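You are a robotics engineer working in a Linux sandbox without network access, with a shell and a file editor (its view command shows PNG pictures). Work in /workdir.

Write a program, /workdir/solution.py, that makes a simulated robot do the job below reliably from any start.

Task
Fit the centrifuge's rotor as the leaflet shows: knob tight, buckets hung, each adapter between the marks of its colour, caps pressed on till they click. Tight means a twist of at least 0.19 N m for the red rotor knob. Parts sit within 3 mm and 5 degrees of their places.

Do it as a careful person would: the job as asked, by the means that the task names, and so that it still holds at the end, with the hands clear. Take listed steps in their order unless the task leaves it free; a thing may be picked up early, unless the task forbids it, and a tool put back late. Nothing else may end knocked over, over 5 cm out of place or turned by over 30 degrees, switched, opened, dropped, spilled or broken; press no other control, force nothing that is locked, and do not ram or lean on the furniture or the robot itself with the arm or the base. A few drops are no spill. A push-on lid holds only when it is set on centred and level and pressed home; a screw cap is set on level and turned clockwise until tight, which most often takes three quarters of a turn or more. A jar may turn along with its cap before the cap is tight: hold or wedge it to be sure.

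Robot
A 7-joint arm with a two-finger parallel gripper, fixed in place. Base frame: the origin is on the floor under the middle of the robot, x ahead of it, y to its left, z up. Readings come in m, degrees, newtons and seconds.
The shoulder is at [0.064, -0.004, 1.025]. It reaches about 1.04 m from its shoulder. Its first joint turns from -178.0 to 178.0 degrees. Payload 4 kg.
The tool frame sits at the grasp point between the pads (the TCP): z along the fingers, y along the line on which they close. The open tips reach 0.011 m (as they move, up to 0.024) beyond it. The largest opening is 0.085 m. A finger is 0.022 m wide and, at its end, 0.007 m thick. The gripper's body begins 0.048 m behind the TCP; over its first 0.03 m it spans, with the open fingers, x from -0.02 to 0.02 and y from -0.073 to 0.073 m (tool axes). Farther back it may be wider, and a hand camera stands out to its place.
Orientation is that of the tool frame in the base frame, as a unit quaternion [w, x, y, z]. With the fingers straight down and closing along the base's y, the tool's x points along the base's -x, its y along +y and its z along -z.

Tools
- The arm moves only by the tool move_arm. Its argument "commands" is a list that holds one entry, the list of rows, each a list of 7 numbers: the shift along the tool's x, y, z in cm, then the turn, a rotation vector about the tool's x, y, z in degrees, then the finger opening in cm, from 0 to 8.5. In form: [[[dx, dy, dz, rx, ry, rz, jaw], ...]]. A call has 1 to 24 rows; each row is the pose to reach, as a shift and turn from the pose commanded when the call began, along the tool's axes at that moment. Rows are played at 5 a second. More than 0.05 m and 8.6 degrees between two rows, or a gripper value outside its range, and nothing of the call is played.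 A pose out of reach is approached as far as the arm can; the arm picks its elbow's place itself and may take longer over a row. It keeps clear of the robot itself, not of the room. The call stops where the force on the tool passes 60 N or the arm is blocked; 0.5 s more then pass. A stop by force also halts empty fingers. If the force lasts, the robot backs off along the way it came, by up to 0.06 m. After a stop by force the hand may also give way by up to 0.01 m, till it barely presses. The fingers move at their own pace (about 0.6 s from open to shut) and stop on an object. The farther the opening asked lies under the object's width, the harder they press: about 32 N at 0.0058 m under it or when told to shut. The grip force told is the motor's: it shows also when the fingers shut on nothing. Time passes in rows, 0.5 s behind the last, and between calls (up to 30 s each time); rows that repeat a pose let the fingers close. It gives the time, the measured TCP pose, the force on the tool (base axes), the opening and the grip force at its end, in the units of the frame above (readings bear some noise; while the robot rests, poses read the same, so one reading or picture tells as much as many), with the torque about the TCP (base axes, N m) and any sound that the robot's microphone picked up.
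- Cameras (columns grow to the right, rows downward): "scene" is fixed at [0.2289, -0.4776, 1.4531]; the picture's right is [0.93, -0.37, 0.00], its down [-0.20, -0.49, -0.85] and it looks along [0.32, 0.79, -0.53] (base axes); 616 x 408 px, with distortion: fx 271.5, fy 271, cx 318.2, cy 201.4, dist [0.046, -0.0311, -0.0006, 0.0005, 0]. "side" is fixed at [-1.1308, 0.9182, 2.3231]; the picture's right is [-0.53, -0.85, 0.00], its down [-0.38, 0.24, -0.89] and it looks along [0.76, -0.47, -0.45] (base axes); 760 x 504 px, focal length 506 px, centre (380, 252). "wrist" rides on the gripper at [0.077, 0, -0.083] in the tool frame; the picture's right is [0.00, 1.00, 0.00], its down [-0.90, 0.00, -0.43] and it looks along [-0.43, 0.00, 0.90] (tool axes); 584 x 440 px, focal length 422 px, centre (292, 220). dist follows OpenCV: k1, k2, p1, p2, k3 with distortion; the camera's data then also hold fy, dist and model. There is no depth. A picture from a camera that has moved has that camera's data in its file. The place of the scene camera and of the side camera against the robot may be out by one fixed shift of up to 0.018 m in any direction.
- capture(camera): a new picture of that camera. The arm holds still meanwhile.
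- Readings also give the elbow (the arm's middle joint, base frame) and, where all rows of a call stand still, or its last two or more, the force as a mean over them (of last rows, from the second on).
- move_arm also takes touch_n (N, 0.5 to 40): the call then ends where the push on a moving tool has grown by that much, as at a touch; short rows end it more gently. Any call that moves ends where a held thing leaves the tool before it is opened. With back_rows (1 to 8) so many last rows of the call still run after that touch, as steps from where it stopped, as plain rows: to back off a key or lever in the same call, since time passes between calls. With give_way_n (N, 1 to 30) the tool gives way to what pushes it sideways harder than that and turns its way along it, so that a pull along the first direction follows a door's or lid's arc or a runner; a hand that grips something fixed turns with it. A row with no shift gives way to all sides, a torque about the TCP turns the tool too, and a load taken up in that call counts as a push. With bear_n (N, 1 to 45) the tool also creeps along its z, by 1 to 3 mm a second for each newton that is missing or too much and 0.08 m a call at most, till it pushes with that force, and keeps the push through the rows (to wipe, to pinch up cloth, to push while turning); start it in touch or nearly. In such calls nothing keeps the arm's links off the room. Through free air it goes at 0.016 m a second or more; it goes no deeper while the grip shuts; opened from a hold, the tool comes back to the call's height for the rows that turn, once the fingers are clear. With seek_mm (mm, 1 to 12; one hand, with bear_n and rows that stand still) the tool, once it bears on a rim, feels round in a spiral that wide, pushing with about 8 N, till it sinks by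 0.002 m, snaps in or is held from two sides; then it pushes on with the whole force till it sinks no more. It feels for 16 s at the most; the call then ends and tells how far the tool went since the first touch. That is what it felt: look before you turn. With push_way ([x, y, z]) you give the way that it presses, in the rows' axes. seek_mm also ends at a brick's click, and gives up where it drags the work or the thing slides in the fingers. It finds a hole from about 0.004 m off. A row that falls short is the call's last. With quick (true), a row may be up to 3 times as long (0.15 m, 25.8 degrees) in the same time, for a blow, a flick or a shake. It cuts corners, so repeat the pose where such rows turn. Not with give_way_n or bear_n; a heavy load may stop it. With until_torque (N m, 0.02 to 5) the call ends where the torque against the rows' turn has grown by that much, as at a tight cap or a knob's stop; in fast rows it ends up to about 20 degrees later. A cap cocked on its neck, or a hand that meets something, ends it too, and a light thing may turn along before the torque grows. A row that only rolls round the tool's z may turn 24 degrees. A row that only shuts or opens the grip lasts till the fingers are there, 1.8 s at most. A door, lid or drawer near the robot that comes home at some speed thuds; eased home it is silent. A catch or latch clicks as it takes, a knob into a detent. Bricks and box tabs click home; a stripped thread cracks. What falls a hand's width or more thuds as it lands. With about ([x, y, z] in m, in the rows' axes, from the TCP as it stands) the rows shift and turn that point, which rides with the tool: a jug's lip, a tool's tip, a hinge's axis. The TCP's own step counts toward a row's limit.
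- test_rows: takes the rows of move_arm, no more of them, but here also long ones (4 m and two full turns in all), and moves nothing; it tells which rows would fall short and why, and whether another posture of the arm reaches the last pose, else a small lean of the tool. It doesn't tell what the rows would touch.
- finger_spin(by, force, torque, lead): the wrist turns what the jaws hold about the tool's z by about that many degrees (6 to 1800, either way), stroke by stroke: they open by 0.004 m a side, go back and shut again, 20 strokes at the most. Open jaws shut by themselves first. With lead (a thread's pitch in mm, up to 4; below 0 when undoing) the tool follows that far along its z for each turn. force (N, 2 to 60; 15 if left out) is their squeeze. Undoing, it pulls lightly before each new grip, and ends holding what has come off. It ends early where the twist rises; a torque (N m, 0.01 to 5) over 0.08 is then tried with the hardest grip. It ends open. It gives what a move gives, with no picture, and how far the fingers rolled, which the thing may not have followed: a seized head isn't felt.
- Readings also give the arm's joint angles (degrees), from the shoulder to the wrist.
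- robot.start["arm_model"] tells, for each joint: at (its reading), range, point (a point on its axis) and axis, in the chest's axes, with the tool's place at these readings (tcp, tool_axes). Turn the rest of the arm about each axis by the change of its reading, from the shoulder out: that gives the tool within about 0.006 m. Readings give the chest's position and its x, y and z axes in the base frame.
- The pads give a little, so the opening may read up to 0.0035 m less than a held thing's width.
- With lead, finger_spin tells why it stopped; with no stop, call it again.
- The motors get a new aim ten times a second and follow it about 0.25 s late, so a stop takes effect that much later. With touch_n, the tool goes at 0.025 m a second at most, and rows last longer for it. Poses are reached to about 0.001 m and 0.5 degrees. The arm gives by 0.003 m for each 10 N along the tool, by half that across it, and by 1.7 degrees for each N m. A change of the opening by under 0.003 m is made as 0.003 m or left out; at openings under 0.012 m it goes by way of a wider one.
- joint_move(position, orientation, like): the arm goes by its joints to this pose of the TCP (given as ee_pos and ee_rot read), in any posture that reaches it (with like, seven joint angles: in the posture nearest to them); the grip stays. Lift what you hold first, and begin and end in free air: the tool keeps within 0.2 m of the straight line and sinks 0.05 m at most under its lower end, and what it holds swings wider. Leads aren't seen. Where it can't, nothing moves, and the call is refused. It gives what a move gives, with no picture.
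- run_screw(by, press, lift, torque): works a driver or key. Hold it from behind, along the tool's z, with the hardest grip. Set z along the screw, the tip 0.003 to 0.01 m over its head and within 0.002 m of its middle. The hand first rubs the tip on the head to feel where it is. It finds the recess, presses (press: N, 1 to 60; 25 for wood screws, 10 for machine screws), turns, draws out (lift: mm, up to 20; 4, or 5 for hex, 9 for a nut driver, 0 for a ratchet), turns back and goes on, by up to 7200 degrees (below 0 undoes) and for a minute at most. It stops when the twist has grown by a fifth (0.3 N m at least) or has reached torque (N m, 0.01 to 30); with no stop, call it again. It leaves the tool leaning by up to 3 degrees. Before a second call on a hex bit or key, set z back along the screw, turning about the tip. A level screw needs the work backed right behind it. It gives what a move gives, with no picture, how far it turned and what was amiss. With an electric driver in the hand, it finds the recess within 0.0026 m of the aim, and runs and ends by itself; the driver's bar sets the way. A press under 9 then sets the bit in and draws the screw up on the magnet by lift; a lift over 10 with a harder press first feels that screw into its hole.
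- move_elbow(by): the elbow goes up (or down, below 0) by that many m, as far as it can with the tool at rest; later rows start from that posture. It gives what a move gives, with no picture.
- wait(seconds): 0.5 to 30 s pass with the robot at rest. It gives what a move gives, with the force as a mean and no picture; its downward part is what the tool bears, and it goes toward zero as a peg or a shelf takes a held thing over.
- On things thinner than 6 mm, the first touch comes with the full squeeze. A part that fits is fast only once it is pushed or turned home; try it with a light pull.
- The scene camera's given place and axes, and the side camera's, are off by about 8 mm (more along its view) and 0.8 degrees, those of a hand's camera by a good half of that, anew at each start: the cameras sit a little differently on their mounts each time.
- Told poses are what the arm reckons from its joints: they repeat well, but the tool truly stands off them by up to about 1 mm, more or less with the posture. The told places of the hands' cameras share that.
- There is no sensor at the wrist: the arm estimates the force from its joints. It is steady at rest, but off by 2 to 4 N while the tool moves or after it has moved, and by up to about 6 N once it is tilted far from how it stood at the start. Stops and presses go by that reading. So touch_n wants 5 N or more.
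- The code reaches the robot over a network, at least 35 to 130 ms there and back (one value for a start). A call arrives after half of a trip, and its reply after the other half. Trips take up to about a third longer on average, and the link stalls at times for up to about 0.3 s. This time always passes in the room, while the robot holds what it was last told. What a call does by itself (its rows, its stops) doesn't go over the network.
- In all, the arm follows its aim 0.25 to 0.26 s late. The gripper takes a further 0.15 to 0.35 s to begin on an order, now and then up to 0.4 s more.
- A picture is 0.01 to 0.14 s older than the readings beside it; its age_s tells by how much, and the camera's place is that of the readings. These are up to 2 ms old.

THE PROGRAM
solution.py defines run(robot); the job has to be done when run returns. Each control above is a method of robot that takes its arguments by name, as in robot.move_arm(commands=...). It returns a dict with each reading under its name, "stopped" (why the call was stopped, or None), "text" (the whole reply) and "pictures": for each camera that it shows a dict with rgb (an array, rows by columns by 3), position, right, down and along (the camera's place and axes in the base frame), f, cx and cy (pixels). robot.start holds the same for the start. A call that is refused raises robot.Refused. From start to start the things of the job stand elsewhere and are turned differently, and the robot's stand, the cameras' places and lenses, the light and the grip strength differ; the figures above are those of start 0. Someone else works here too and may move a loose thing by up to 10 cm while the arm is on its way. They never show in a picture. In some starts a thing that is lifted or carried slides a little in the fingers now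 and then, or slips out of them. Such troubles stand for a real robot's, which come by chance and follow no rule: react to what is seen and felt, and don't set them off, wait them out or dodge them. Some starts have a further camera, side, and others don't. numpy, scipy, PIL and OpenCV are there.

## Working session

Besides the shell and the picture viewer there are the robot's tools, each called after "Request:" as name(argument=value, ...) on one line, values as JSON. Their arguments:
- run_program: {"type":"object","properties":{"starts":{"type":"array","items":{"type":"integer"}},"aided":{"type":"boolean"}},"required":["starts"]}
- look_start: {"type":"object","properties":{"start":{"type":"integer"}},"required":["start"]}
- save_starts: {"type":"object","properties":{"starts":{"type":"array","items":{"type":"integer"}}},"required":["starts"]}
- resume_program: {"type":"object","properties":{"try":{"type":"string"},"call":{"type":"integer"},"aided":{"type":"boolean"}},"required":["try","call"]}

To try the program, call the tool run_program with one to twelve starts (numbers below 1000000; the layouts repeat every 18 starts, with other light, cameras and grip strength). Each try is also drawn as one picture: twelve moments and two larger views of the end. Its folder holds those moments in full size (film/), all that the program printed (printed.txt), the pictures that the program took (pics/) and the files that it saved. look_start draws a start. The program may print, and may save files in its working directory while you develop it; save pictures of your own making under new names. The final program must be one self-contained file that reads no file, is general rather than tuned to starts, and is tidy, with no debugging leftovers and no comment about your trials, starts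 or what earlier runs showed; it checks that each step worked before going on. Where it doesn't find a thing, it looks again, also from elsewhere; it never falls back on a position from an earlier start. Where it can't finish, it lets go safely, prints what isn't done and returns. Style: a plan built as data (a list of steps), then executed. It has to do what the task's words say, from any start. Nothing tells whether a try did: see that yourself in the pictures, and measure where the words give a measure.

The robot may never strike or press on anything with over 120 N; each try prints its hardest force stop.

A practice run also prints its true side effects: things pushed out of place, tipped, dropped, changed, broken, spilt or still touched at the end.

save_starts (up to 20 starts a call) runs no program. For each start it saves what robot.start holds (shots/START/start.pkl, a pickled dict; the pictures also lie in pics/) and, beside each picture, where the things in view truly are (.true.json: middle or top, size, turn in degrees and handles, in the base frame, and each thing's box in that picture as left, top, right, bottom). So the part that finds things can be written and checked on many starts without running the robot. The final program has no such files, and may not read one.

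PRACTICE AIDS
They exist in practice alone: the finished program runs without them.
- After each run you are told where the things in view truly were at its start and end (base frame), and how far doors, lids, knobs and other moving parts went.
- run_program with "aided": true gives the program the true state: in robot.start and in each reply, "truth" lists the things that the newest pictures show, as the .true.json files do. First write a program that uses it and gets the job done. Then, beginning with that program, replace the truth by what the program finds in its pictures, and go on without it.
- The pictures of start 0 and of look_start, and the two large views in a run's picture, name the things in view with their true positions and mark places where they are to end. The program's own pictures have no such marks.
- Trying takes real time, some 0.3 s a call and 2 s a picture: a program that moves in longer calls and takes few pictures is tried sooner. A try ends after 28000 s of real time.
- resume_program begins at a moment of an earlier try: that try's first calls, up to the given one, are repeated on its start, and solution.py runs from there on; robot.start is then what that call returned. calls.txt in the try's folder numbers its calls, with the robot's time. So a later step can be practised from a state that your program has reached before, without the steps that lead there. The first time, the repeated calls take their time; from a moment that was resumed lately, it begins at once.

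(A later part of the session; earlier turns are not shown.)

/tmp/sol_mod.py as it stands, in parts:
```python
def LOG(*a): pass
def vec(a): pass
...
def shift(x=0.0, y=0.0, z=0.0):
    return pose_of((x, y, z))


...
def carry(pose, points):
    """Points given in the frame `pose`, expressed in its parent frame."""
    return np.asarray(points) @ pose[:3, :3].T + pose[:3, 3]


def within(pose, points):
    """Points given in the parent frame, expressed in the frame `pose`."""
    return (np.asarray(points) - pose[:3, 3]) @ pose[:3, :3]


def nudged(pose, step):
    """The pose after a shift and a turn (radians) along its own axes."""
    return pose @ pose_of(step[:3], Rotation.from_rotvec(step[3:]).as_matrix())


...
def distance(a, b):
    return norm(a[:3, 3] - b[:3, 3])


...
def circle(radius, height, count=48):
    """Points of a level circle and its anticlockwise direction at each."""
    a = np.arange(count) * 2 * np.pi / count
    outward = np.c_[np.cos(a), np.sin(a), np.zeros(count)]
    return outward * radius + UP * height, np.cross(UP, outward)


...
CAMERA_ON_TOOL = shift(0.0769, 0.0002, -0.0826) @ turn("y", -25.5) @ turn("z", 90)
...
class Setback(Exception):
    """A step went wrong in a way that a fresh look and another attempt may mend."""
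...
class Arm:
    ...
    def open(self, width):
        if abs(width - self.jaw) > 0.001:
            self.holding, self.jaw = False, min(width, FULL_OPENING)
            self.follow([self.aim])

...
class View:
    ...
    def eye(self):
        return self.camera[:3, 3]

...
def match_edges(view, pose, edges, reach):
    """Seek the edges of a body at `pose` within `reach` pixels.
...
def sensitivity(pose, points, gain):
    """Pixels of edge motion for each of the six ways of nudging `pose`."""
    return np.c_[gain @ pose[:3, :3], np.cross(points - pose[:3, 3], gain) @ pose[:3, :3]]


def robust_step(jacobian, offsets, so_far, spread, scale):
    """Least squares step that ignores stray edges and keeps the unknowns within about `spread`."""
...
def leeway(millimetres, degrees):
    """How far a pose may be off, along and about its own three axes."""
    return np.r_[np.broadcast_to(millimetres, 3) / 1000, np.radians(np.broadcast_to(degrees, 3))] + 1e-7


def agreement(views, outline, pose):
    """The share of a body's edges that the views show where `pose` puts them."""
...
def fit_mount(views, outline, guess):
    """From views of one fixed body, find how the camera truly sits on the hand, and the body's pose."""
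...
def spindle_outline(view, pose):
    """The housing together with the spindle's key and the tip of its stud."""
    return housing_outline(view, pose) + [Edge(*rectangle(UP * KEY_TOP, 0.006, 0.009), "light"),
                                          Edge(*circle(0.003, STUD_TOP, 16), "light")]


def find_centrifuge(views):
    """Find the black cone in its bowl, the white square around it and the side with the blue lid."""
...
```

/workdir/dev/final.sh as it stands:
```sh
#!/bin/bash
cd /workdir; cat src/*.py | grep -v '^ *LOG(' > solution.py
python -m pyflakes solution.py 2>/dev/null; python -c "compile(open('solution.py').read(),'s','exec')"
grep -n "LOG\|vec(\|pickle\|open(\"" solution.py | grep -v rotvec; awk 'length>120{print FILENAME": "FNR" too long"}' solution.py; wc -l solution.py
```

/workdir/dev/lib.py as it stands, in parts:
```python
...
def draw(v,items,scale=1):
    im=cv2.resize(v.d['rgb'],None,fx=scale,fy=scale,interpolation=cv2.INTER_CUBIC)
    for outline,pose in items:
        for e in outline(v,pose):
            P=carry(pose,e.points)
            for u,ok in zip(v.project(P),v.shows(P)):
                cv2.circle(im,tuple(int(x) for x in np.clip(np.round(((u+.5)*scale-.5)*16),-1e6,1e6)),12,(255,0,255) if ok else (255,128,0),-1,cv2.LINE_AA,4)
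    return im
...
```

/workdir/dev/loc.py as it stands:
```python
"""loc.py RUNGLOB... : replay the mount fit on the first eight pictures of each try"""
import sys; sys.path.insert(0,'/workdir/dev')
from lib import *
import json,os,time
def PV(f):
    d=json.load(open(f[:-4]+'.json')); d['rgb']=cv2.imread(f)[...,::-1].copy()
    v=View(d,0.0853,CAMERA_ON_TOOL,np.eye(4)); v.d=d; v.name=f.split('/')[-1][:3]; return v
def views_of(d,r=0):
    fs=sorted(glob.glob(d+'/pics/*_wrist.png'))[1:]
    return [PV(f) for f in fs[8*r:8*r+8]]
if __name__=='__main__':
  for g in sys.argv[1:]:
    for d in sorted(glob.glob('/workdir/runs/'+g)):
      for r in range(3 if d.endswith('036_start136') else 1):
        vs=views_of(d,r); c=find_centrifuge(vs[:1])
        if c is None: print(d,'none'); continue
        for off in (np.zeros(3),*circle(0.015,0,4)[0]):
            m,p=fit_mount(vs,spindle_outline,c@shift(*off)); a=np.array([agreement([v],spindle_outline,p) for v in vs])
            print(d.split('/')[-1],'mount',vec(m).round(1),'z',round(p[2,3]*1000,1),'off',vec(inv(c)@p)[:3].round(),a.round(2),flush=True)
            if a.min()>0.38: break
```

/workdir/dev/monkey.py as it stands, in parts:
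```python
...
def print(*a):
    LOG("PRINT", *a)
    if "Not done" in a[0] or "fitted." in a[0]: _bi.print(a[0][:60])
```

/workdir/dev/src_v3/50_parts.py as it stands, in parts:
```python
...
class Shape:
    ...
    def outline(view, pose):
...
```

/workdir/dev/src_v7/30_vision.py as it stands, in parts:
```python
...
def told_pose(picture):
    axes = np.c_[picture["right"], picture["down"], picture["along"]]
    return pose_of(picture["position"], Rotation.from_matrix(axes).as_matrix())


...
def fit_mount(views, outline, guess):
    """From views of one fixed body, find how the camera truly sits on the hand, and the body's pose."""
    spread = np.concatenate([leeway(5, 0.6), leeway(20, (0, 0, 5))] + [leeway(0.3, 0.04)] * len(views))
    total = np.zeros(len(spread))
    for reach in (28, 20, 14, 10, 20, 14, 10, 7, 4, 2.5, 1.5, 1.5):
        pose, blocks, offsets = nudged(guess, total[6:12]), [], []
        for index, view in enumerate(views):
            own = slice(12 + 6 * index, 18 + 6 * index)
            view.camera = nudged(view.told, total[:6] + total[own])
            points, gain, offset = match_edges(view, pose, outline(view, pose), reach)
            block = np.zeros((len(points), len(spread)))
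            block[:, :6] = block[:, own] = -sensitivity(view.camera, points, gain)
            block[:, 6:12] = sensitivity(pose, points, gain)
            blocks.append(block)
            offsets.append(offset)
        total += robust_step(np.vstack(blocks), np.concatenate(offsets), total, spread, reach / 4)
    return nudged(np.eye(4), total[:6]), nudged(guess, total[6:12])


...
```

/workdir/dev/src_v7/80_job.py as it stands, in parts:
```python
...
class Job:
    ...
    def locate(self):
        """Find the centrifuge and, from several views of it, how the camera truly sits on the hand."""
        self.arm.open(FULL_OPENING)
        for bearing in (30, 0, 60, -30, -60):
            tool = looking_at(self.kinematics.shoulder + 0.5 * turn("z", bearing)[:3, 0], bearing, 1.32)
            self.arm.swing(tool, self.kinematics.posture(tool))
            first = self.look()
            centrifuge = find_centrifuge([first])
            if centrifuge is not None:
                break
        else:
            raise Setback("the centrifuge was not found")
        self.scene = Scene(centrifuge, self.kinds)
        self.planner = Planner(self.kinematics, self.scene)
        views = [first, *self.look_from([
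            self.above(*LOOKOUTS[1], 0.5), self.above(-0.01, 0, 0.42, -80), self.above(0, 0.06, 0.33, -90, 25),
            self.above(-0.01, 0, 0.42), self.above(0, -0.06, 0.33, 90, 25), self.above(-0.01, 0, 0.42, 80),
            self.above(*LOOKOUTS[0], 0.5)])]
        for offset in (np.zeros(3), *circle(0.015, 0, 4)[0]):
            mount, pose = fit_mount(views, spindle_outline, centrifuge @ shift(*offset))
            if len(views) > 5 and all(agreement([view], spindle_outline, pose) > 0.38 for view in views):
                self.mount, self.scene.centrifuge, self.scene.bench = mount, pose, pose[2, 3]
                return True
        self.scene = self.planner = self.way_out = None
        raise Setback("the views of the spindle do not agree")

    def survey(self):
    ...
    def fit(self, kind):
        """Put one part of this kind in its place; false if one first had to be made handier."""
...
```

```bash
cd /workdir && cat > /tmp/c.py <<'E'
import sys; sys.path.insert(0,'/workdir/dev')
from loc import *
ims=[]
for d in ('036_start136','035_start118'):
    vs=views_of('/workdir/runs/'+d); c=find_centrifuge(vs[:1]); m,p=fit_mount(vs,spindle_outline,c)
    print(d,vec(p),vs[0].focal)
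    for v in vs:
        print(' ',v.name,v.d['age_s'],vec(inv(v.told@m)@v.camera))
    for v in (vs[1],vs[7]):
        es=spindle_outline(v,p)
        for e in es:
            o=match_edges(v,p,[e],4)[2]; print(v.name,len(e.points),o.round(1))
        im=draw(v,[(spindle_outline,p)],2)
        ims.append(im[:,:420] if v is vs[1] else im[:,-420:])
cv2.imwrite('/workdir/v/a.png',np.hstack(ims)[...,::-1])
E
OMP_NUM_THREADS=1 python /tmp/c.py
```

```text
036_start136 [496.24 240.55 741.04   0.     0.    42.1 ] 422.2
  003 0.04 [ 0.12 -0.01 -0.01  0.01 -0.04  0.03]
  005 0.052 [ 0.33 -0.01  0.14  0.01 -0.01  0.03]
  009 0.052 [ 0.18  0.16  0.12 -0.01 -0.04  0.03]
  012 0.051 [ 0.15 -0.01  0.03  0.01 -0.04  0.03]
  015 0.031 [ 0.3  -0.11 -0.04  0.01 -0.02  0.03]
  017 0.024 [ 0.06  0.02  0.06  0.   -0.05  0.03]
  020 0.039 [ 0.16 -0.01  0.03  0.   -0.04  0.03]
  024 0.046 [ 0.03  0.01  0.13  0.   -0.06  0.03]
005 48 [-0.5 -0.7 -0.2  0.9  0.3 -0.1 -0.8 -0.8 -0.7 -0.9 -0.7 -0.5 -0.4 -0.5 -0.1 -0.1 -0.5 -0.  -0.6 -0.1 -0.6 -0.1 -0.1 -0.2 -0.2 -0.5 -0.3 -0.5 -0.3 -0.4 -0.9]
005 32 [-0.8]
005 24 []
005 16 []
024 48 [-0.1 -0.2 -0.4 -0.3 -0.6 -0.7 -1.1 -1.2 -1.3 -1.7 -1.9 -1.7 -1.9 -1.8 -2.  -1.9 -2.1 -1.8 -1.9 -2.  -1.9 -1.5 -1.7 -1.5 -1.5 -1.3 -0.7  0.4  1.5  2.9  1.1  0.7  0.1]
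024 32 []
024 24 []
024 16 []
035_start118 [495.89 240.1  741.3   -0.     0.    42.  ] 422.2
  003 0.114 [-0.18 -0.1  -0.05  0.01 -0.02 -0.  ]
  005 0.1 [ 0.14 -0.08  0.11  0.    0.03  0.01]
  009 0.095 [ 0.2   0.18  0.09 -0.03  0.02  0.  ]
  012 0.096 [-0.09 -0.11  0.11 -0.01 -0.01 -0.  ]
  015 0.109 [ 0.25 -0.13 -0.22  0.01  0.03  0.  ]
  017 0.091 [-0.23  0.12  0.09 -0.02 -0.01  0.  ]
  020 0.094 [ 0.1  -0.09  0.01  0.    0.02  0.  ]
  024 0.097 [-0.24 -0.06  0.16 -0.   -0.04 -0.  ]
005 48 [-0.1 -0.6 -0.   1.3  2.2  1.2 -0.   0.2 -0.1  0.2 -0.1 -0.4 -0.1 -0.1 -0.2  0.2  0.  -0.3  0.2 -0.3 -0.4 -0.3 -0.4 -0.3 -0.5 -0.4 -0.2 -0.2 -0.3 -0.  -0.2  0.1]
005 32 []
005 24 []
005 16 []
024 48 [-0.5 -0.5 -0.7 -0.6 -0.7 -0.7 -0.6 -0.8 -0.9 -0.6 -0.8 -0.6 -0.8 -0.6 -0.8 -0.6 -0.9 -0.6 -0.5 -0.7 -0.8 -0.5 -0.6 -0.4  0.2 -0.4  0.3  1.7  2.6  2.5  1.5  0.2 -0.4]
024 32 []
024 24 []
024 16 []
```

View /workdir/v/a.png

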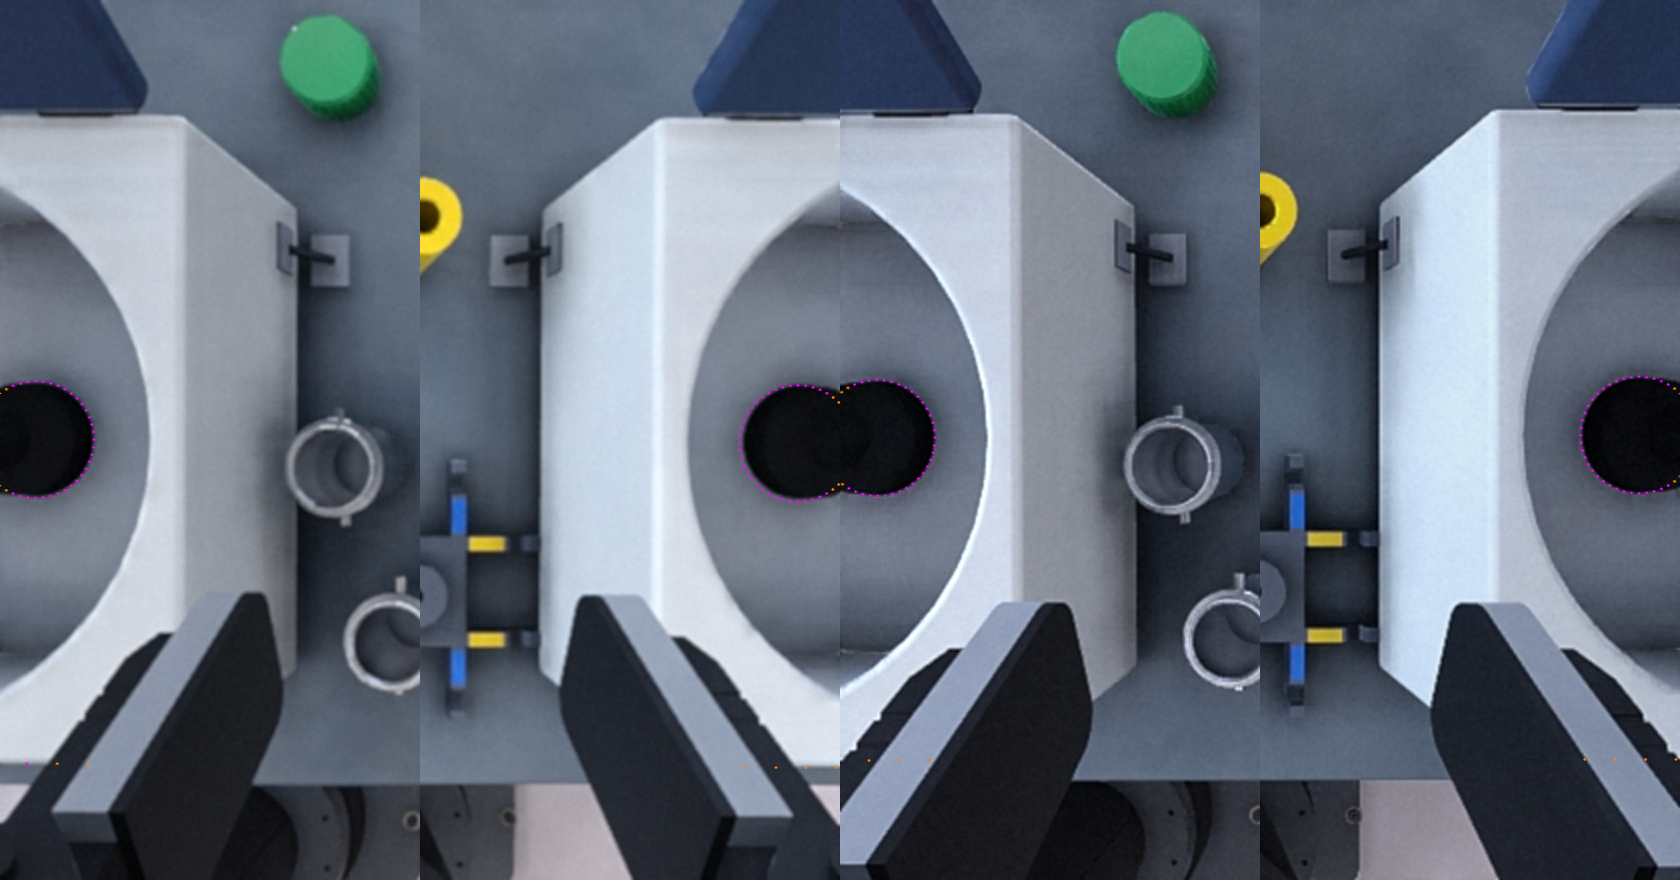

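```bash
cd /workdir && cat runs/036_start136/pics/024_wrist.json; echo; cat > /tmp/d.py <<'E'
import sys; sys.path.insert(0,'/workdir/dev')
from loc import *
def fm(views, outline, guess, reaches):
    spread = np.concatenate([leeway(5, 0.6), leeway(20, (0, 0, 5))] + [leeway(0.3, 0.04)] * len(views))
    total = np.zeros(len(spread))
    for reach in reaches:
        pose, blocks, offsets = nudged(guess, total[6:12]), [], []
        for index, view in enumerate(views):
            own = slice(12 + 6 * index, 18 + 6 * index)
            view.camera = nudged(view.told, total[:6] + total[own])
            points, gain, offset = match_edges(view, pose, outline(view, pose), reach)
            block = np.zeros((len(points), len(spread)))
            block[:, :6] = block[:, own] = -sensitivity(view.camera, points, gain)
            block[:, 6:12] = sensitivity(pose, points, gain)
            blocks.append(block)
            offsets.append(offset)
        a=np.array([agreement([v],outline,pose) for v in views])
        total += robust_step(np.vstack(blocks), np.concatenate(offsets), total, spread, reach / 4)
        print(reach,vec(nudged(np.eye(4), total[:6])),vec(nudged(guess, total[6:12]))[[0,1,2,5]],a.round(2))
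for d in sys.argv[1:]:
    vs=views_of('/workdir/runs/'+d); c=find_centrifuge(vs[:1])
    fm(vs,spindle_outline,c,(28, 20, 14, 10, 20, 14, 10, 7, 4, 2.5, 1.5, 1.5,1.5,1.5,2.5,2.5,2.5,1.5,1.5))
E
OMP_NUM_THREADS=1 python /tmp/d.py 036_start136 035_start118
```

```text
{"position": [0.2975, 0.4656, 1.24], "right": [0.6703, -0.7421, 0.0041], "down": [-0.7421, -0.6703, 0.001], "along": [0.0021, -0.0037, -1.0], "f": 422.2, "cx": 292.0, "cy": 220.0, "age_s": 0.046}
28 [-0.76  3.17  1.3   0.26  0.03 -0.06] [496.33 240.57 740.62  41.87] [0.93 0.22 0.14 0.16 0.86 0.21 0.16 0.17]
20 [-0.15  5.13 -2.09  0.52 -0.06 -0.08] [496.27 240.65 743.54  42.03] [0.89 0.56 0.65 0.61 0.65 0.61 0.68 0.54]
14 [-0.27  3.5  -1.52  0.27 -0.03 -0.09] [496.28 240.62 742.6   42.05] [0.86 0.52 0.8  0.74 0.85 0.66 0.75 0.52]
10 [-0.3   2.63 -1.02  0.14 -0.03 -0.09] [496.26 240.61 741.88  42.05] [0.9  0.59 0.93 0.68 0.95 0.76 0.87 0.56]
20 [-0.22  5.34 -2.11  0.56 -0.05 -0.08] [496.29 240.72 743.68  42.  ] [0.91 0.59 0.97 0.67 0.95 0.73 0.95 0.56]
14 [-0.27  3.3  -1.34  0.24 -0.04 -0.09] [496.27 240.62 742.38  42.04] [0.87 0.52 0.77 0.72 0.79 0.67 0.79 0.54]
10 [-0.31  2.6  -1.05  0.13 -0.03 -0.09] [496.25 240.59 741.89  42.03] [0.91 0.59 0.93 0.67 0.96 0.75 0.89 0.56]
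7 [-0.39  2.17 -0.81  0.06 -0.01 -0.09] [496.27 240.59 741.59  42.03] [0.92 0.59 0.96 0.67 0.96 0.73 0.95 0.56]
4 [-0.46  1.59 -0.45 -0.02 -0.   -0.1 ] [496.29 240.58 741.13  42.05] [0.94 0.59 0.97 0.68 0.97 0.7  0.94 0.56]
2.5 [-0.43  1.44 -0.36 -0.05 -0.   -0.1 ] [496.26 240.57 741.04  42.05] [0.95 0.57 0.97 0.68 0.98 0.7  0.94 0.56]
1.5 [-0.71  1.49 -0.39 -0.04  0.06 -0.14] [496.25 240.58 741.03  42.09] [0.95 0.59 0.97 0.68 0.97 0.69 0.97 0.52]
1.5 [-0.88  1.49 -0.45 -0.04  0.1  -0.17] [496.24 240.55 741.04  42.1 ] [0.95 0.59 0.94 0.68 0.95 0.69 0.97 0.19]
1.5 [-0.92  1.46 -0.44 -0.04  0.11 -0.19] [496.24 240.55 741.03  42.11] [0.95 0.57 0.97 0.68 0.96 0.7  0.95 0.17]
1.5 [-0.92  1.45 -0.39 -0.05  0.11 -0.18] [496.24 240.53 740.95  42.11] [0.95 0.57 0.96 0.68 0.95 0.69 0.95 0.17]
2.5 [-0.57  1.38 -0.32 -0.06  0.03 -0.13] [496.25 240.56 740.95  42.09] [0.93 0.57 0.97 0.68 0.96 0.7  0.93 0.17]
2.5 [-0.45  1.44 -0.33 -0.05  0.   -0.11] [496.27 240.57 740.99  42.06] [0.95 0.59 0.98 0.68 0.97 0.69 0.97 0.3 ]
2.5 [-0.44  1.46 -0.4  -0.05  0.   -0.1 ] [496.26 240.56 741.05  42.06] [0.94 0.59 0.97 0.67 0.98 0.69 0.97 0.46]
1.5 [-0.74  1.5  -0.41 -0.04  0.07 -0.13] [496.24 240.57 741.06  42.08] [0.95 0.59 0.97 0.68 0.98 0.69 0.97 0.54]
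1.5 [-0.91  1.38 -0.35 -0.06  0.11 -0.18] [496.25 240.54 740.93  42.13] [0.94 0.59 0.95 0.68 0.95 0.69 0.96 0.19]
28 [-0.09  4.75  9.27  0.33 -0.23  0.25] [496.14 239.8  744.95  41.85] [0.93 0.28 0.32 0.1  0.24 0.09 0.26 0.2 ]
20 [ 0.09  5.01  9.17  0.34 -0.26  0.22] [495.93 240.11 744.6   41.89] [0.96 0.56 0.64 0.64 0.72 0.37 0.79 0.54]
14 [ 0.34  4.08  9.69  0.2  -0.3   0.21] [495.86 240.11 743.56  41.98] [0.96 0.56 0.84 0.57 0.95 0.71 0.88 0.54]
10 [ 0.46  3.39 10.4   0.09 -0.32  0.19] [495.87 240.1  742.62  42.  ] [0.96 0.54 0.91 0.65 0.98 0.7  0.96 0.54]
20 [ 0.06  4.67  9.32  0.29 -0.26  0.22] [495.9  240.1  744.16  41.92] [0.97 0.54 0.93 0.73 0.99 0.73 0.97 0.54]
14 [ 0.34  3.79  9.91  0.15 -0.3   0.21] [495.84 240.09 743.24  41.96] [0.97 0.56 0.88 0.55 0.98 0.71 0.95 0.54]
10 [ 0.42  3.44 10.38  0.1  -0.31  0.2 ] [495.88 240.11 742.67  42.  ] [0.97 0.54 0.92 0.65 0.99 0.72 0.97 0.54]
7 [ 0.51  2.46 11.14 -0.05 -0.33  0.21] [495.86 240.1  741.64  41.99] [0.97 0.54 0.93 0.73 0.99 0.73 0.97 0.54]
4 [ 0.5   2.19 11.31 -0.09 -0.32  0.21] [495.88 240.11 741.37  41.97] [0.98 0.54 0.95 0.74 0.99 0.73 0.97 0.54]
2.5 [ 0.51  2.07 11.4  -0.11 -0.32  0.21] [495.88 240.09 741.23  41.98] [0.99 0.54 0.95 0.73 0.99 0.73 0.97 0.54]
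1.5 [ 0.49  2.07 11.38 -0.11 -0.31  0.21] [495.87 240.1  741.25  41.99] [0.98 0.54 0.95 0.74 0.99 0.73 0.97 0.54]
1.5 [ 0.5   2.1  11.35 -0.11 -0.31  0.21] [495.89 240.1  741.3   42.  ] [0.98 0.54 0.95 0.74 0.99 0.73 0.97 0.54]
1.5 [ 0.46  2.08 11.38 -0.11 -0.31  0.22] [495.88 240.09 741.27  41.97] [0.98 0.54 0.95 0.74 0.99 0.73 0.97 0.54]
1.5 [ 0.47  2.09 11.36 -0.11 -0.31  0.23] [495.88 240.09 741.27  41.97] [0.96 0.54 0.95 0.74 0.99 0.73 0.97 0.54]
2.5 [ 0.55  2.05 11.41 -0.11 -0.33  0.22] [495.88 240.1  741.24  41.97] [0.96 0.54 0.95 0.74 0.99 0.73 0.97 0.54]
2.5 [ 0.54  2.02 11.44 -0.12 -0.33  0.21] [495.87 240.1  741.21  41.98] [0.97 0.54 0.95 0.74 0.99 0.73 0.97 0.54]
2.5 [ 0.54  2.08 11.37 -0.11 -0.33  0.21] [495.87 240.09 741.28  41.98] [0.98 0.54 0.95 0.74 0.99 0.73 0.97 0.54]
1.5 [ 0.48  2.13 11.34 -0.1  -0.31  0.21] [495.87 240.1  741.31  41.99] [0.99 0.54 0.95 0.74 0.99 0.73 0.97 0.54]
1.5 [ 0.5   2.12 11.35 -0.11 -0.32  0.22] [495.88 240.09 741.3   41.98] [0.98 0.54 0.96 0.74 0.99 0.73 0.97 0.54]
```

```bash
cd /workdir && cat > dev/margins.py <<'E'
import glob,re,sys,collections,numpy as np
held=collections.defaultdict(list); ins=collections.defaultdict(list); rise=collections.defaultdict(list); tw=[]; leaf=[]
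Z={'rotor':92,'knob':122,'bucket':50,'blue adapter':54,'yellow adapter':54,'cap':121}
fs=[f for p in sys.argv[1:] for f in glob.glob('/workdir/runs/%s*/log.txt'%p)]
for f in fs:
    run=f.split('/')[-2]; n=0; sh=None; step=''
    for l in open(f):
        m=re.match(r'(\d+) ',l)
        if m: n=m[1]
        if l.startswith('STEP'): step=l
        if l.startswith('   share'): sh=float(l.split()[1])
        m=re.match(r'   held (.*) in cf',l)
        if m: held[m[1]].append((sh,run,n))
        m=re.match(r"   inspect \('([a-z ]+)', \w+\) ([\d.]+) \[(.*)\]",l)
        if m:
            k=m[1]; z=float(m[3].split()[2])-Z[k]
            if k=='knob' and 'on the stud' in step: k='knob set'; z-=8
            ins[k].append((float(m[2]),run,n)); rise[k].append((round(z,1),run,n))
        if l.startswith('   twist'): tw.append((round(float(l.split()[-1]),2),run))
        if l.startswith('   leaflet'): leaf.append((round(float(l.split()[-1]),1),run))
print(len(fs),'runs')
f=lambda v:' '.join('%s@%s:%s'%(a[0],a[1][9:],a[2]) for a in v)
for k,v in held.items(): print('held',k,len(v),f(sorted(v)[:6]))
for k,v in ins.items(): print('inspect',k,len(v),f(sorted(v)[:6]))
for k,v in rise.items(): print('rise',k,f(sorted(v)[:3]),'|',f(sorted(v)[-4:]))
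print('twist',sorted(tw)[:4],sorted(tw)[-2:]); print('leaflet',sorted(leaf)[:5])
E
python dev/margins.py 026 027 028 034; OMP_NUM_THREADS=1 python dev/loc.py '036*' '028*' > /tmp/l1.txt & OMP_NUM_THREADS=1 python dev/loc.py '027*' '026*' '024*' > /tmp/l2.txt; wait; cat /tmp/l1.txt /tmp/l2.txt | awk '{print $1}' | uniq -c | awk '$1>1'
```

```text
48 runs
held rotor 192 0.81@78:42 0.82@93:44 0.82@103:44 0.82@114:42 0.83@106:42 0.83@109:50
held knob 192 0.81@84:76 0.81@84:80 0.82@88:61 0.82@91:63 0.82@105:63 0.83@70:61
held bucket 798 0.6@84:280 0.65@96:109 0.66@112:128 0.67@93:162 0.68@92:190 0.68@93:110
held blue adapter 393 0.79@108:281 0.81@86:286 0.81@89:226 0.81@89:252 0.82@109:251 0.85@85:232
held yellow adapter 408 0.81@93:297 0.82@69:294 0.85@92:274 0.86@80:299 0.88@85:284 0.88@101:291
held cap 777 0.68@106:418 0.71@93:403 0.71@106:366 0.73@93:378 0.73@96:352 0.74@106:450
inspect rotor 760 0.85@77:51 0.86@85:51 0.86@91:51 0.86@93:51 0.86@94:51 0.86@108:51
inspect knob set 48 0.96@101:76 0.97@89:82 0.97@112:75 0.98@79:76 0.98@80:76 0.98@93:76
inspect knob 664 0.81@85:398 0.82@102:420 0.82@104:384 0.83@86:491 0.83@88:411 0.83@113:488
inspect bucket 1526 0.43@85:316 0.44@66:332 0.44@76:410 0.44@78:278 0.44@78:330 0.45@66:255
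inspect blue adapter 475 0.84@101:298 0.85@109:335 0.86@91:228 0.86@109:258 0.87@91:280 0.88@91:253
inspect yellow adapter 283 0.75@84:473 0.81@108:340 0.82@106:300 0.83@93:363 0.84@101:396 0.84@91:280
inspect cap 650 0.77@77:440 0.8@91:410 0.8@93:459 0.8@106:373 0.81@88:386 0.81@108:486
rise rotor -0.2@77:51 -0.2@101:272 -0.1@109:128 | 1.4@68:315 1.4@69:301 1.4@72:204 1.6@77:440
rise knob set -0.7@112:75 -0.6@81:76 -0.5@79:76 | 0.6@78:74 0.7@68:76 0.7@70:74 0.7@75:76
rise knob -0.5@107:126 -0.2@101:272 -0.2@107:326 | 1.7@68:315 1.8@72:204 1.8@77:440 1.8@94:298
rise bucket -1.6@77:385 -1.6@93:203 -1.5@77:412 | 2.8@85:345 2.9@91:305 3.2@85:291 3.2@109:363
rise blue adapter -0.8@85:316 -0.6@101:272 -0.6@101:272 | 1.2@68:315 1.2@72:311 1.2@94:298 1.2@94:298
rise yellow adapter -0.6@107:326 -0.5@78:278 -0.5@85:316 | 1.4@106:373 1.5@92:281 1.6@68:315 1.9@94:298
rise cap -1.5@72:461 -1.5@91:455 -1.5@91:455 | 1.7@91:358 1.8@108:445 1.9@77:440 2.0@91:410
twist [(0.33, '028_start89'), (0.35, '028_start97'), (0.37, '026_start72'), (0.37, '028_start93')] [(0.74, '026_start67'), (0.97, '028_start91')]
leaflet [(8.8, '027_start77'), (9.0, '028_start95'), (9.3, '026_start76'), (9.3, '034_start104'), (9.3, '034_start113')]
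     15 036_start136
      5 024_start58
```

```bash
cd /workdir && grep start58 /tmp/l2.txt | head -1; grep -m2 "REFUSED" runs/024_start58/log.txt | cut -c1-80; sed -i "s/            if k=='knob' and/            if k=='bucket' and 'hang' not in step: continue\n            if k=='knob' and/" dev/margins.py && python dev/margins.py 026 027 028 034 | grep "inspect bucket\|rise bucket"; cat /tmp/l1.txt /tmp/l2.txt | grep -v "start136\|start58" | sed 's/.*\[//; s/\]//' | python -c "
import sys,numpy as np
a=np.loadtxt(sys.stdin); print(a.min(0),a.mean(0).round(2))"
```

```text
024_start58 mount [ 1.4  1.8 -3.8 -0.2  0.   0.2] z 739.7 off [-4. -1.  4.] [0.85 0.54 0.94 0.75 0.86 0.73 0.97 0.  ]
17 REFUSED joint_move it found no way there; nothing moved {'position': [0.14247
inspect bucket 480 0.59@93:203 0.6@85:136 0.61@93:175 0.62@75:199 0.62@93:122 0.62@93:148
rise bucket -1.6@93:203 -1.4@108:234 -1.2@85:214 | 0.8@72:204 0.9@114:196 1.2@72:204 1.4@72:204
[0.83 0.54 0.87 0.6  0.89 0.66 0.88 0.54] [0.94 0.56 0.96 0.72 0.96 0.72 0.96 0.56]
```

```bash
cd /workdir && python - <<'E'
def rep(p,old,new):
    s=open(p).read(); assert s.count(old)==1,old; open(p,'w').write(s.replace(old,new))
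rep('src/30_vision.py','''    """From views of one fixed body, find how the camera truly sits on the hand, and the body's pose."""''',
 '''    """From views of one fixed body, find how the camera truly sits on the hand, the body's pose and the agreement."""''')
rep('src/30_vision.py','7, 4, 2.5, 1.5, 1.5):','7, 4, 2.5, 2.5, 2.5):')
rep('src/30_vision.py','''    return nudged(np.eye(4), total[:6]), nudged(guess, total[6:12])
''','''    return nudged(np.eye(4), total[:6]), nudged(guess, total[6:12]), agreement(views, outline, pose)
''')
rep('src/80_job.py','''        for offset in (np.zeros(3), *circle(0.015, 0, 4)[0]):
            mount, pose = fit_mount(views, spindle_outline, centrifuge @ shift(*offset))
            if len(views) > 5 and all(agreement([view], spindle_outline, pose) > 0.38 for view in views):
                self.mount, self.scene.centrifuge, self.scene.bench = mount, pose, pose[2, 3]
                return True
        self.scene = self.planner = self.way_out = None
        raise Setback("the views of the spindle do not agree")
''','''        fits = [fit_mount(views, spindle_outline, centrifuge @ shift(*offset))
                for offset in (np.zeros(3), *circle(0.015, 0, 4)[0])]
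        mount, pose, share = max(fits, key=lambda fit: fit[2])
        LOG("   mount", vec(mount), [round(fit[2], 2) for fit in fits])
        if len(views) < 6 or share < 0.68:
            self.scene = self.planner = self.way_out = None
            raise Setback("the views of the spindle do not agree")
        self.mount, self.scene.centrifuge, self.scene.bench = mount, pose, pose[2, 3]
        return True
''')
E
cat > dev/loc2.py <<'E'
"""new mount fit against the old one, and under injected mount / per-view errors"""
import sys; sys.path.insert(0,'/workdir/dev')
from loc import *
old={}; exec('def LOG(*a): pass\n'+''.join(open(f).read() for f in sorted(glob.glob('/workdir/dev/src_v7/[0-3]*.py'))),old)
rng=np.random.default_rng(len(sys.argv[1]))
tip=within(CAMERA_ON_TOOL,[0,0,0.03])
def err(m,p,m0,p0): return round(1000*norm(carry(inv(m),tip)-carry(inv(m0),tip)),2), round(1000*distance(p,p0),2)
for g in sys.argv[1:]:
  for d in sorted(glob.glob('/workdir/runs/'+g)):
    vs=views_of(d)
    if d.endswith(('start58','start112')): vs=vs[:7]
    c=find_centrifuge(vs[:1]); m0,p0=old['fit_mount'](vs,spindle_outline,c)
    best=lambda c: max((fit_mount(vs,spindle_outline,c@shift(*o)) for o in (np.zeros(3),*circle(0.015,0,4)[0])),key=lambda f:f[2])
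    t=time.process_time(); m,p,s=best(c); t=time.process_time()-t
    out='%s share %.2f vs old %s %s cpu %.1f'%(d.split('/')[-1],s,*err(m,p,m0,p0),t)
    for scale,noise in ((1.5,1),(4,0)):
        M=nudged(np.eye(4),rng.normal(size=6)*leeway(4*scale,0.4*scale))
        for v in vs:
            v.told=v.camera=nudged(told_pose(v.d)@m,noise*rng.normal(size=6)*leeway(0.3,0.04))@inv(M)
        c2=find_centrifuge(vs[:1])
        if c2 is None: out+=' | none'; continue
        m2,p2,s2=best(c2); out+=' | x%s share %.2f err %s %s'%(scale,s2,*err(m2,p2,M,p))
    print(out,flush=True)
E
OMP_NUM_THREADS=1 python dev/loc2.py '036*' '028*' '034*' > /tmp/l1.txt & sleep 3; OMP_NUM_THREADS=1 python dev/loc2.py '035_*' '027*' '026*' > /tmp/l2.txt; wait; cat /tmp/l1.txt /tmp/l2.txt
```

```text
036_start127 share 0.84 vs old 0.05 0.02 cpu 0.5 | x1.5 share 0.84 err 0.47 0.13 | x4 share 0.84 err 1.0 0.97
036_start128 share 0.83 vs old 0.05 0.04 cpu 0.6 | x1.5 share 0.83 err 0.36 0.17 | x4 share 0.69 err 1.21 1.17
036_start129 share 0.84 vs old 0.04 0.05 cpu 0.6 | x1.5 share 0.84 err 0.5 0.2 | x4 share 0.84 err 0.21 0.22
036_start130 share 0.84 vs old 0.07 0.06 cpu 0.6 | x1.5 share 0.83 err 0.79 0.8 | x4 share 0.28 err 39.11 36.11
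036_start131 share 0.85 vs old 0.07 0.06 cpu 0.6 | x1.5 share 0.85 err 1.51 1.57 | x4 share 0.85 err 0.81 0.8
036_start132 share 0.84 vs old 0.08 0.05 cpu 0.6 | x1.5 share 0.83 err 0.58 0.44 | x4 share 0.84 err 0.31 0.27
036_start133 share 0.85 vs old 0.08 0.04 cpu 0.6 | x1.5 share 0.85 err 0.31 0.39 | x4 share 0.85 err 0.19 0.18
036_start134 share 0.85 vs old 0.01 0.01 cpu 0.5 | x1.5 share 0.85 err 0.61 0.72 | x4 share 0.85 err 0.12 0.12
036_start135 share 0.86 vs old 0.05 0.04 cpu 0.6 | x1.5 share 0.85 err 0.41 0.55 | x4 share 0.86 err 0.08 0.02
036_start136 share 0.85 vs old 0.22 0.05 cpu 0.6 | x1.5 share 0.84 err 0.65 0.55 | x4 share 0.39 err 29.25 28.62
036_start137 share 0.86 vs old 0.06 0.05 cpu 0.6 | x1.5 share 0.86 err 0.41 0.62 | x4 share 0.26 err 66.43 68.45
036_start138 share 0.85 vs old 0.26 0.27 cpu 0.6 | x1.5 share 0.85 err 0.33 0.56 | x4 share 0.85 err 0.76 0.74
028_start100 share 0.86 vs old 0.05 0.02 cpu 0.6 | x1.5 share 0.86 err 0.86 0.85 | x4 share 0.86 err 0.1 0.09
028_start101 share 0.84 vs old 0.04 0.08 cpu 0.6 | x1.5 share 0.84 err 0.27 0.39 | x4 share 0.84 err 0.05 0.03
028_start102 share 0.85 vs old 0.02 0.02 cpu 0.6 | x1.5 share 0.85 err 0.2 0.23 | x4 share 0.85 err 0.6 0.59
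028_start89 share 0.86 vs old 0.02 0.06 cpu 0.5 | x1.5 share 0.85 err 1.35 1.23 | x4 share 0.38 err 21.51 20.05
028_start90 share 0.87 vs old 0.09 0.1 cpu 0.5 | x1.5 share 0.87 err 0.55 0.58 | x4 share 0.87 err 1.09 1.05
028_start91 share 0.84 vs old 0.12 0.08 cpu 0.5 | x1.5 share 0.84 err 0.63 0.56 | x4 share 0.83 err 0.07 0.03
028_start92 share 0.85 vs old 0.31 0.3 cpu 0.5 | x1.5 share 0.85 err 0.28 0.37 | x4 share 0.39 err 26.46 27.07
028_start93 share 0.86 vs old 0.09 0.07 cpu 0.5 | x1.5 share 0.85 err 1.42 1.22 | x4 share 0.85 err 0.94 0.95
028_start94 share 0.83 vs old 0.08 0.06 cpu 0.5 | x1.5 share 0.83 err 0.33 0.3 | x4 share 0.31 err 61.23 60.25
028_start95 share 0.85 vs old 0.08 0.06 cpu 0.5 | x1.5 share 0.85 err 0.62 0.67 | x4 share 0.85 err 1.15 1.09
028_start96 share 0.86 vs old 0.11 0.07 cpu 0.6 | x1.5 share 0.86 err 0.13 0.34 | x4 share 0.86 err 0.24 0.2
028_start97 share 0.85 vs old 0.02 0.01 cpu 0.5 | x1.5 share 0.85 err 0.85 0.97 | x4 share 0.84 err 0.06 0.07
034_start103 share 0.85 vs old 0.08 0.07 cpu 0.6 | x1.5 share 0.85 err 0.72 0.92 | x4 share 0.85 err 0.59 0.58
034_start104 share 0.84 vs old 0.09 0.07 cpu 0.6 | x1.5 share 0.84 err 0.28 0.23 | x4 share 0.84 err 0.18 0.08
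034_start105 share 0.82 vs old 0.08 0.08 cpu 0.6 | x1.5 share 0.82 err 0.26 0.47 | x4 share 0.83 err 0.59 0.58
034_start106 share 0.86 vs old 0.19 0.17 cpu 0.5 | x1.5 share 0.86 err 1.26 1.33 | x4 share 0.43 err 52.16 51.82
034_start107 share 0.84 vs old 0.03 0.02 cpu 0.6 | x1.5 share 0.85 err 0.33 0.35 | x4 share 0.42 err 21.64 22.32
034_start108 share 0.83 vs old 0.03 0.09 cpu 0.5 | x1.5 share 0.83 err 0.82 0.97 | x4 share 0.43 err 24.39 24.22
034_start109 share 0.87 vs old 0.06 0.03 cpu 0.6 | x1.5 share 0.86 err 0.46 0.57 | x4 share 0.86 err 0.51 0.44
034_start110 share 0.83 vs old 0.03 0.03 cpu 0.5 | x1.5 share 0.83 err 0.72 0.6 | x4 share 0.43 err 22.22 21.87
034_start111 share 0.86 vs old 0.05 0.02 cpu 0.5 | x1.5 share 0.87 err 0.44 0.89 | x4 share 0.87 err 0.6 0.58
034_start112 share 0.86 vs old 0.07 0.06 cpu 0.5 | x1.5 share 0.86 err 0.43 0.39 | x4 share 0.86 err 0.24 0.18
034_start113 share 0.87 vs old 0.05 0.07 cpu 0.6 | x1.5 share 0.87 err 0.19 0.27 | x4 share 0.87 err 0.47 0.44
034_start114 share 0.84 vs old 0.11 0.08 cpu 0.6 | x1.5 share 0.84 err 0.27 0.21 | x4 share 0.84 err 0.04 0.02
035_start115 share 0.86 vs old 0.06 0.04 cpu 0.6 | x1.5 share 0.85 err 0.3 0.27 | x4 share 0.85 err 0.93 0.89
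035_start116 share 0.86 vs old 0.09 0.11 cpu 0.6 | x1.5 share 0.86 err 0.36 0.22 | x4 share 0.86 err 0.14 0.13
035_start117 share 0.83 vs old 0.11 0.09 cpu 0.6 | x1.5 share 0.83 err 0.48 0.57 | x4 share 0.83 err 1.4 1.41
035_start118 share 0.86 vs old 0.05 0.04 cpu 0.6 | x1.5 share 0.86 err 0.4 0.23 | x4 share 0.86 err 0.38 0.36
035_start119 share 0.84 vs old 0.05 0.02 cpu 0.6 | x1.5 share 0.84 err 0.43 0.27 | x4 share 0.84 err 0.75 0.7
035_start120 share 0.86 vs old 0.02 0.01 cpu 0.6 | x1.5 share 0.86 err 1.93 1.85 | x4 share 0.87 err 0.45 0.43
035_start121 share 0.84 vs old 0.08 0.07 cpu 0.6 | x1.5 share 0.84 err 0.64 0.49 | x4 share 0.35 err 28.94 28.7
035_start122 share 0.83 vs old 0.18 0.19 cpu 0.6 | x1.5 share 0.83 err 0.24 0.15 | x4 share 0.83 err 0.17 0.18
035_start123 share 0.81 vs old 0.2 0.15 cpu 0.6 | x1.5 share 0.82 err 0.25 0.16 | x4 share 0.45 err 58.56 59.14
035_start124 share 0.87 vs old 0.08 0.09 cpu 0.6 | x1.5 share 0.87 err 0.78 0.83 | x4 share 0.86 err 0.45 0.42
035_start125 share 0.85 vs old 0.06 0.03 cpu 0.6 | x1.5 share 0.85 err 0.33 0.39 | x4 share 0.85 err 0.04 0.03
035_start126 share 0.87 vs old 0.04 0.04 cpu 0.6 | x1.5 share 0.87 err 0.51 0.57 | x4 share 0.87 err 0.88 0.87
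027_start77 share 0.85 vs old 0.04 0.01 cpu 0.5 | x1.5 share 0.85 err 0.38 0.28 | x4 share 0.85 err 0.12 0.08
027_start78 share 0.85 vs old 0.03 0.02 cpu 0.5 | x1.5 share 0.85 err 0.26 0.09 | x4 share 0.85 err 0.11 0.05
027_start79 share 0.84 vs old 0.02 0.03 cpu 0.6 | x1.5 share 0.84 err 1.52 1.55 | x4 share 0.84 err 0.25 0.25
027_start80 share 0.85 vs old 0.05 0.03 cpu 0.5 | x1.5 share 0.85 err 0.79 0.77 | x4 share 0.85 err 0.82 0.78
027_start81 share 0.84 vs old 0.04 0.05 cpu 0.5 | x1.5 share 0.84 err 0.07 0.09 | x4 share 0.84 err 0.21 0.12
027_start82 share 0.85 vs old 0.02 0.05 cpu 0.5 | x1.5 share 0.85 err 0.31 0.12 | x4 share 0.85 err 0.31 0.3
027_start83 share 0.84 vs old 0.03 0.04 cpu 0.5 | x1.5 share 0.84 err 0.62 0.52 | x4 share 0.84 err 0.45 0.43
027_start84 share 0.86 vs old 0.04 0.01 cpu 0.5 | x1.5 share 0.86 err 1.07 1.2 | x4 share 0.86 err 1.79 1.74
027_start85 share 0.87 vs old 0.07 0.05 cpu 0.5 | x1.5 share 0.87 err 0.83 0.74 | x4 share 0.87 err 0.68 0.66
027_start86 share 0.86 vs old 0.14 0.16 cpu 0.5 | x1.5 share 0.86 err 1.63 1.64 | x4 share 0.86 err 0.28 0.26
027_start87 share 0.84 vs old 0.08 0.03 cpu 0.6 | x1.5 share 0.84 err 0.23 0.31 | x4 share 0.47 err 63.26 62.79
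027_start88 share 0.85 vs old 0.07 0.09 cpu 0.5 | x1.5 share 0.85 err 0.57 0.59 | x4 share 0.85 err 1.09 1.04
026_start65 share 0.82 vs old 0.04 0.02 cpu 0.6 | x1.5 share 0.82 err 0.73 0.74 | x4 share 0.68 err 0.57 0.58
026_start66 share 0.85 vs old 0.05 0.01 cpu 0.5 | x1.5 share 0.86 err 2.19 2.21 | x4 share 0.85 err 0.33 0.33
026_start67 share 0.85 vs old 0.13 0.11 cpu 0.5 | x1.5 share 0.85 err 0.39 0.42 | x4 share 0.81 err 2.73 2.77
026_start68 share 0.86 vs old 0.05 0.01 cpu 0.5 | x1.5 share 0.87 err 0.55 0.23 | x4 share 0.86 err 0.42 0.4
026_start69 share 0.86 vs old 0.11 0.12 cpu 0.6 | x1.5 share 0.86 err 0.16 0.29 | x4 share 0.86 err 0.27 0.23
026_start70 share 0.85 vs old 0.04 0.02 cpu 0.6 | x1.5 share 0.85 err 0.19 0.45 | x4 share 0.85 err 0.88 0.86
026_start71 share 0.84 vs old 0.05 0.03 cpu 0.5 | x1.5 share 0.84 err 0.77 0.9 | x4 share 0.43 err 19.8 21.89
026_start72 share 0.84 vs old 0.12 0.11 cpu 0.5 | x1.5 share 0.84 err 0.62 0.63 | x4 share 0.84 err 0.16 0.14
026_start73 share 0.84 vs old 0.07 0.07 cpu 0.6 | x1.5 share 0.85 err 0.71 1.04 | x4 share 0.84 err 0.31 0.27
026_start74 share 0.86 vs old 0.08 0.1 cpu 0.5 | x1.5 share 0.86 err 0.22 0.11 | x4 share 0.87 err 0.48 0.43
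026_start75 share 0.86 vs old 0.05 0.04 cpu 0.6 | x1.5 share 0.85 err 0.22 0.08 | x4 share 0.86 err 0.28 0.26
026_start76 share 0.81 vs old 0.03 0.02 cpu 0.6 | x1.5 share 0.82 err 0.66 0.71 | x4 share 0.81 err 0.59 0.57
```

```bash
cd /workdir && bash dev/final.sh; awk 'NF==0{b++; if(b>2) print "blank run at " NR; next}{b=0}' solution.py; cp -r src dev/src_v8; md5sum solution.py
```

```text
1896 solution.py
07aa6ffcac03e7e76b4b2bd3e6892ab0  solution.py
```

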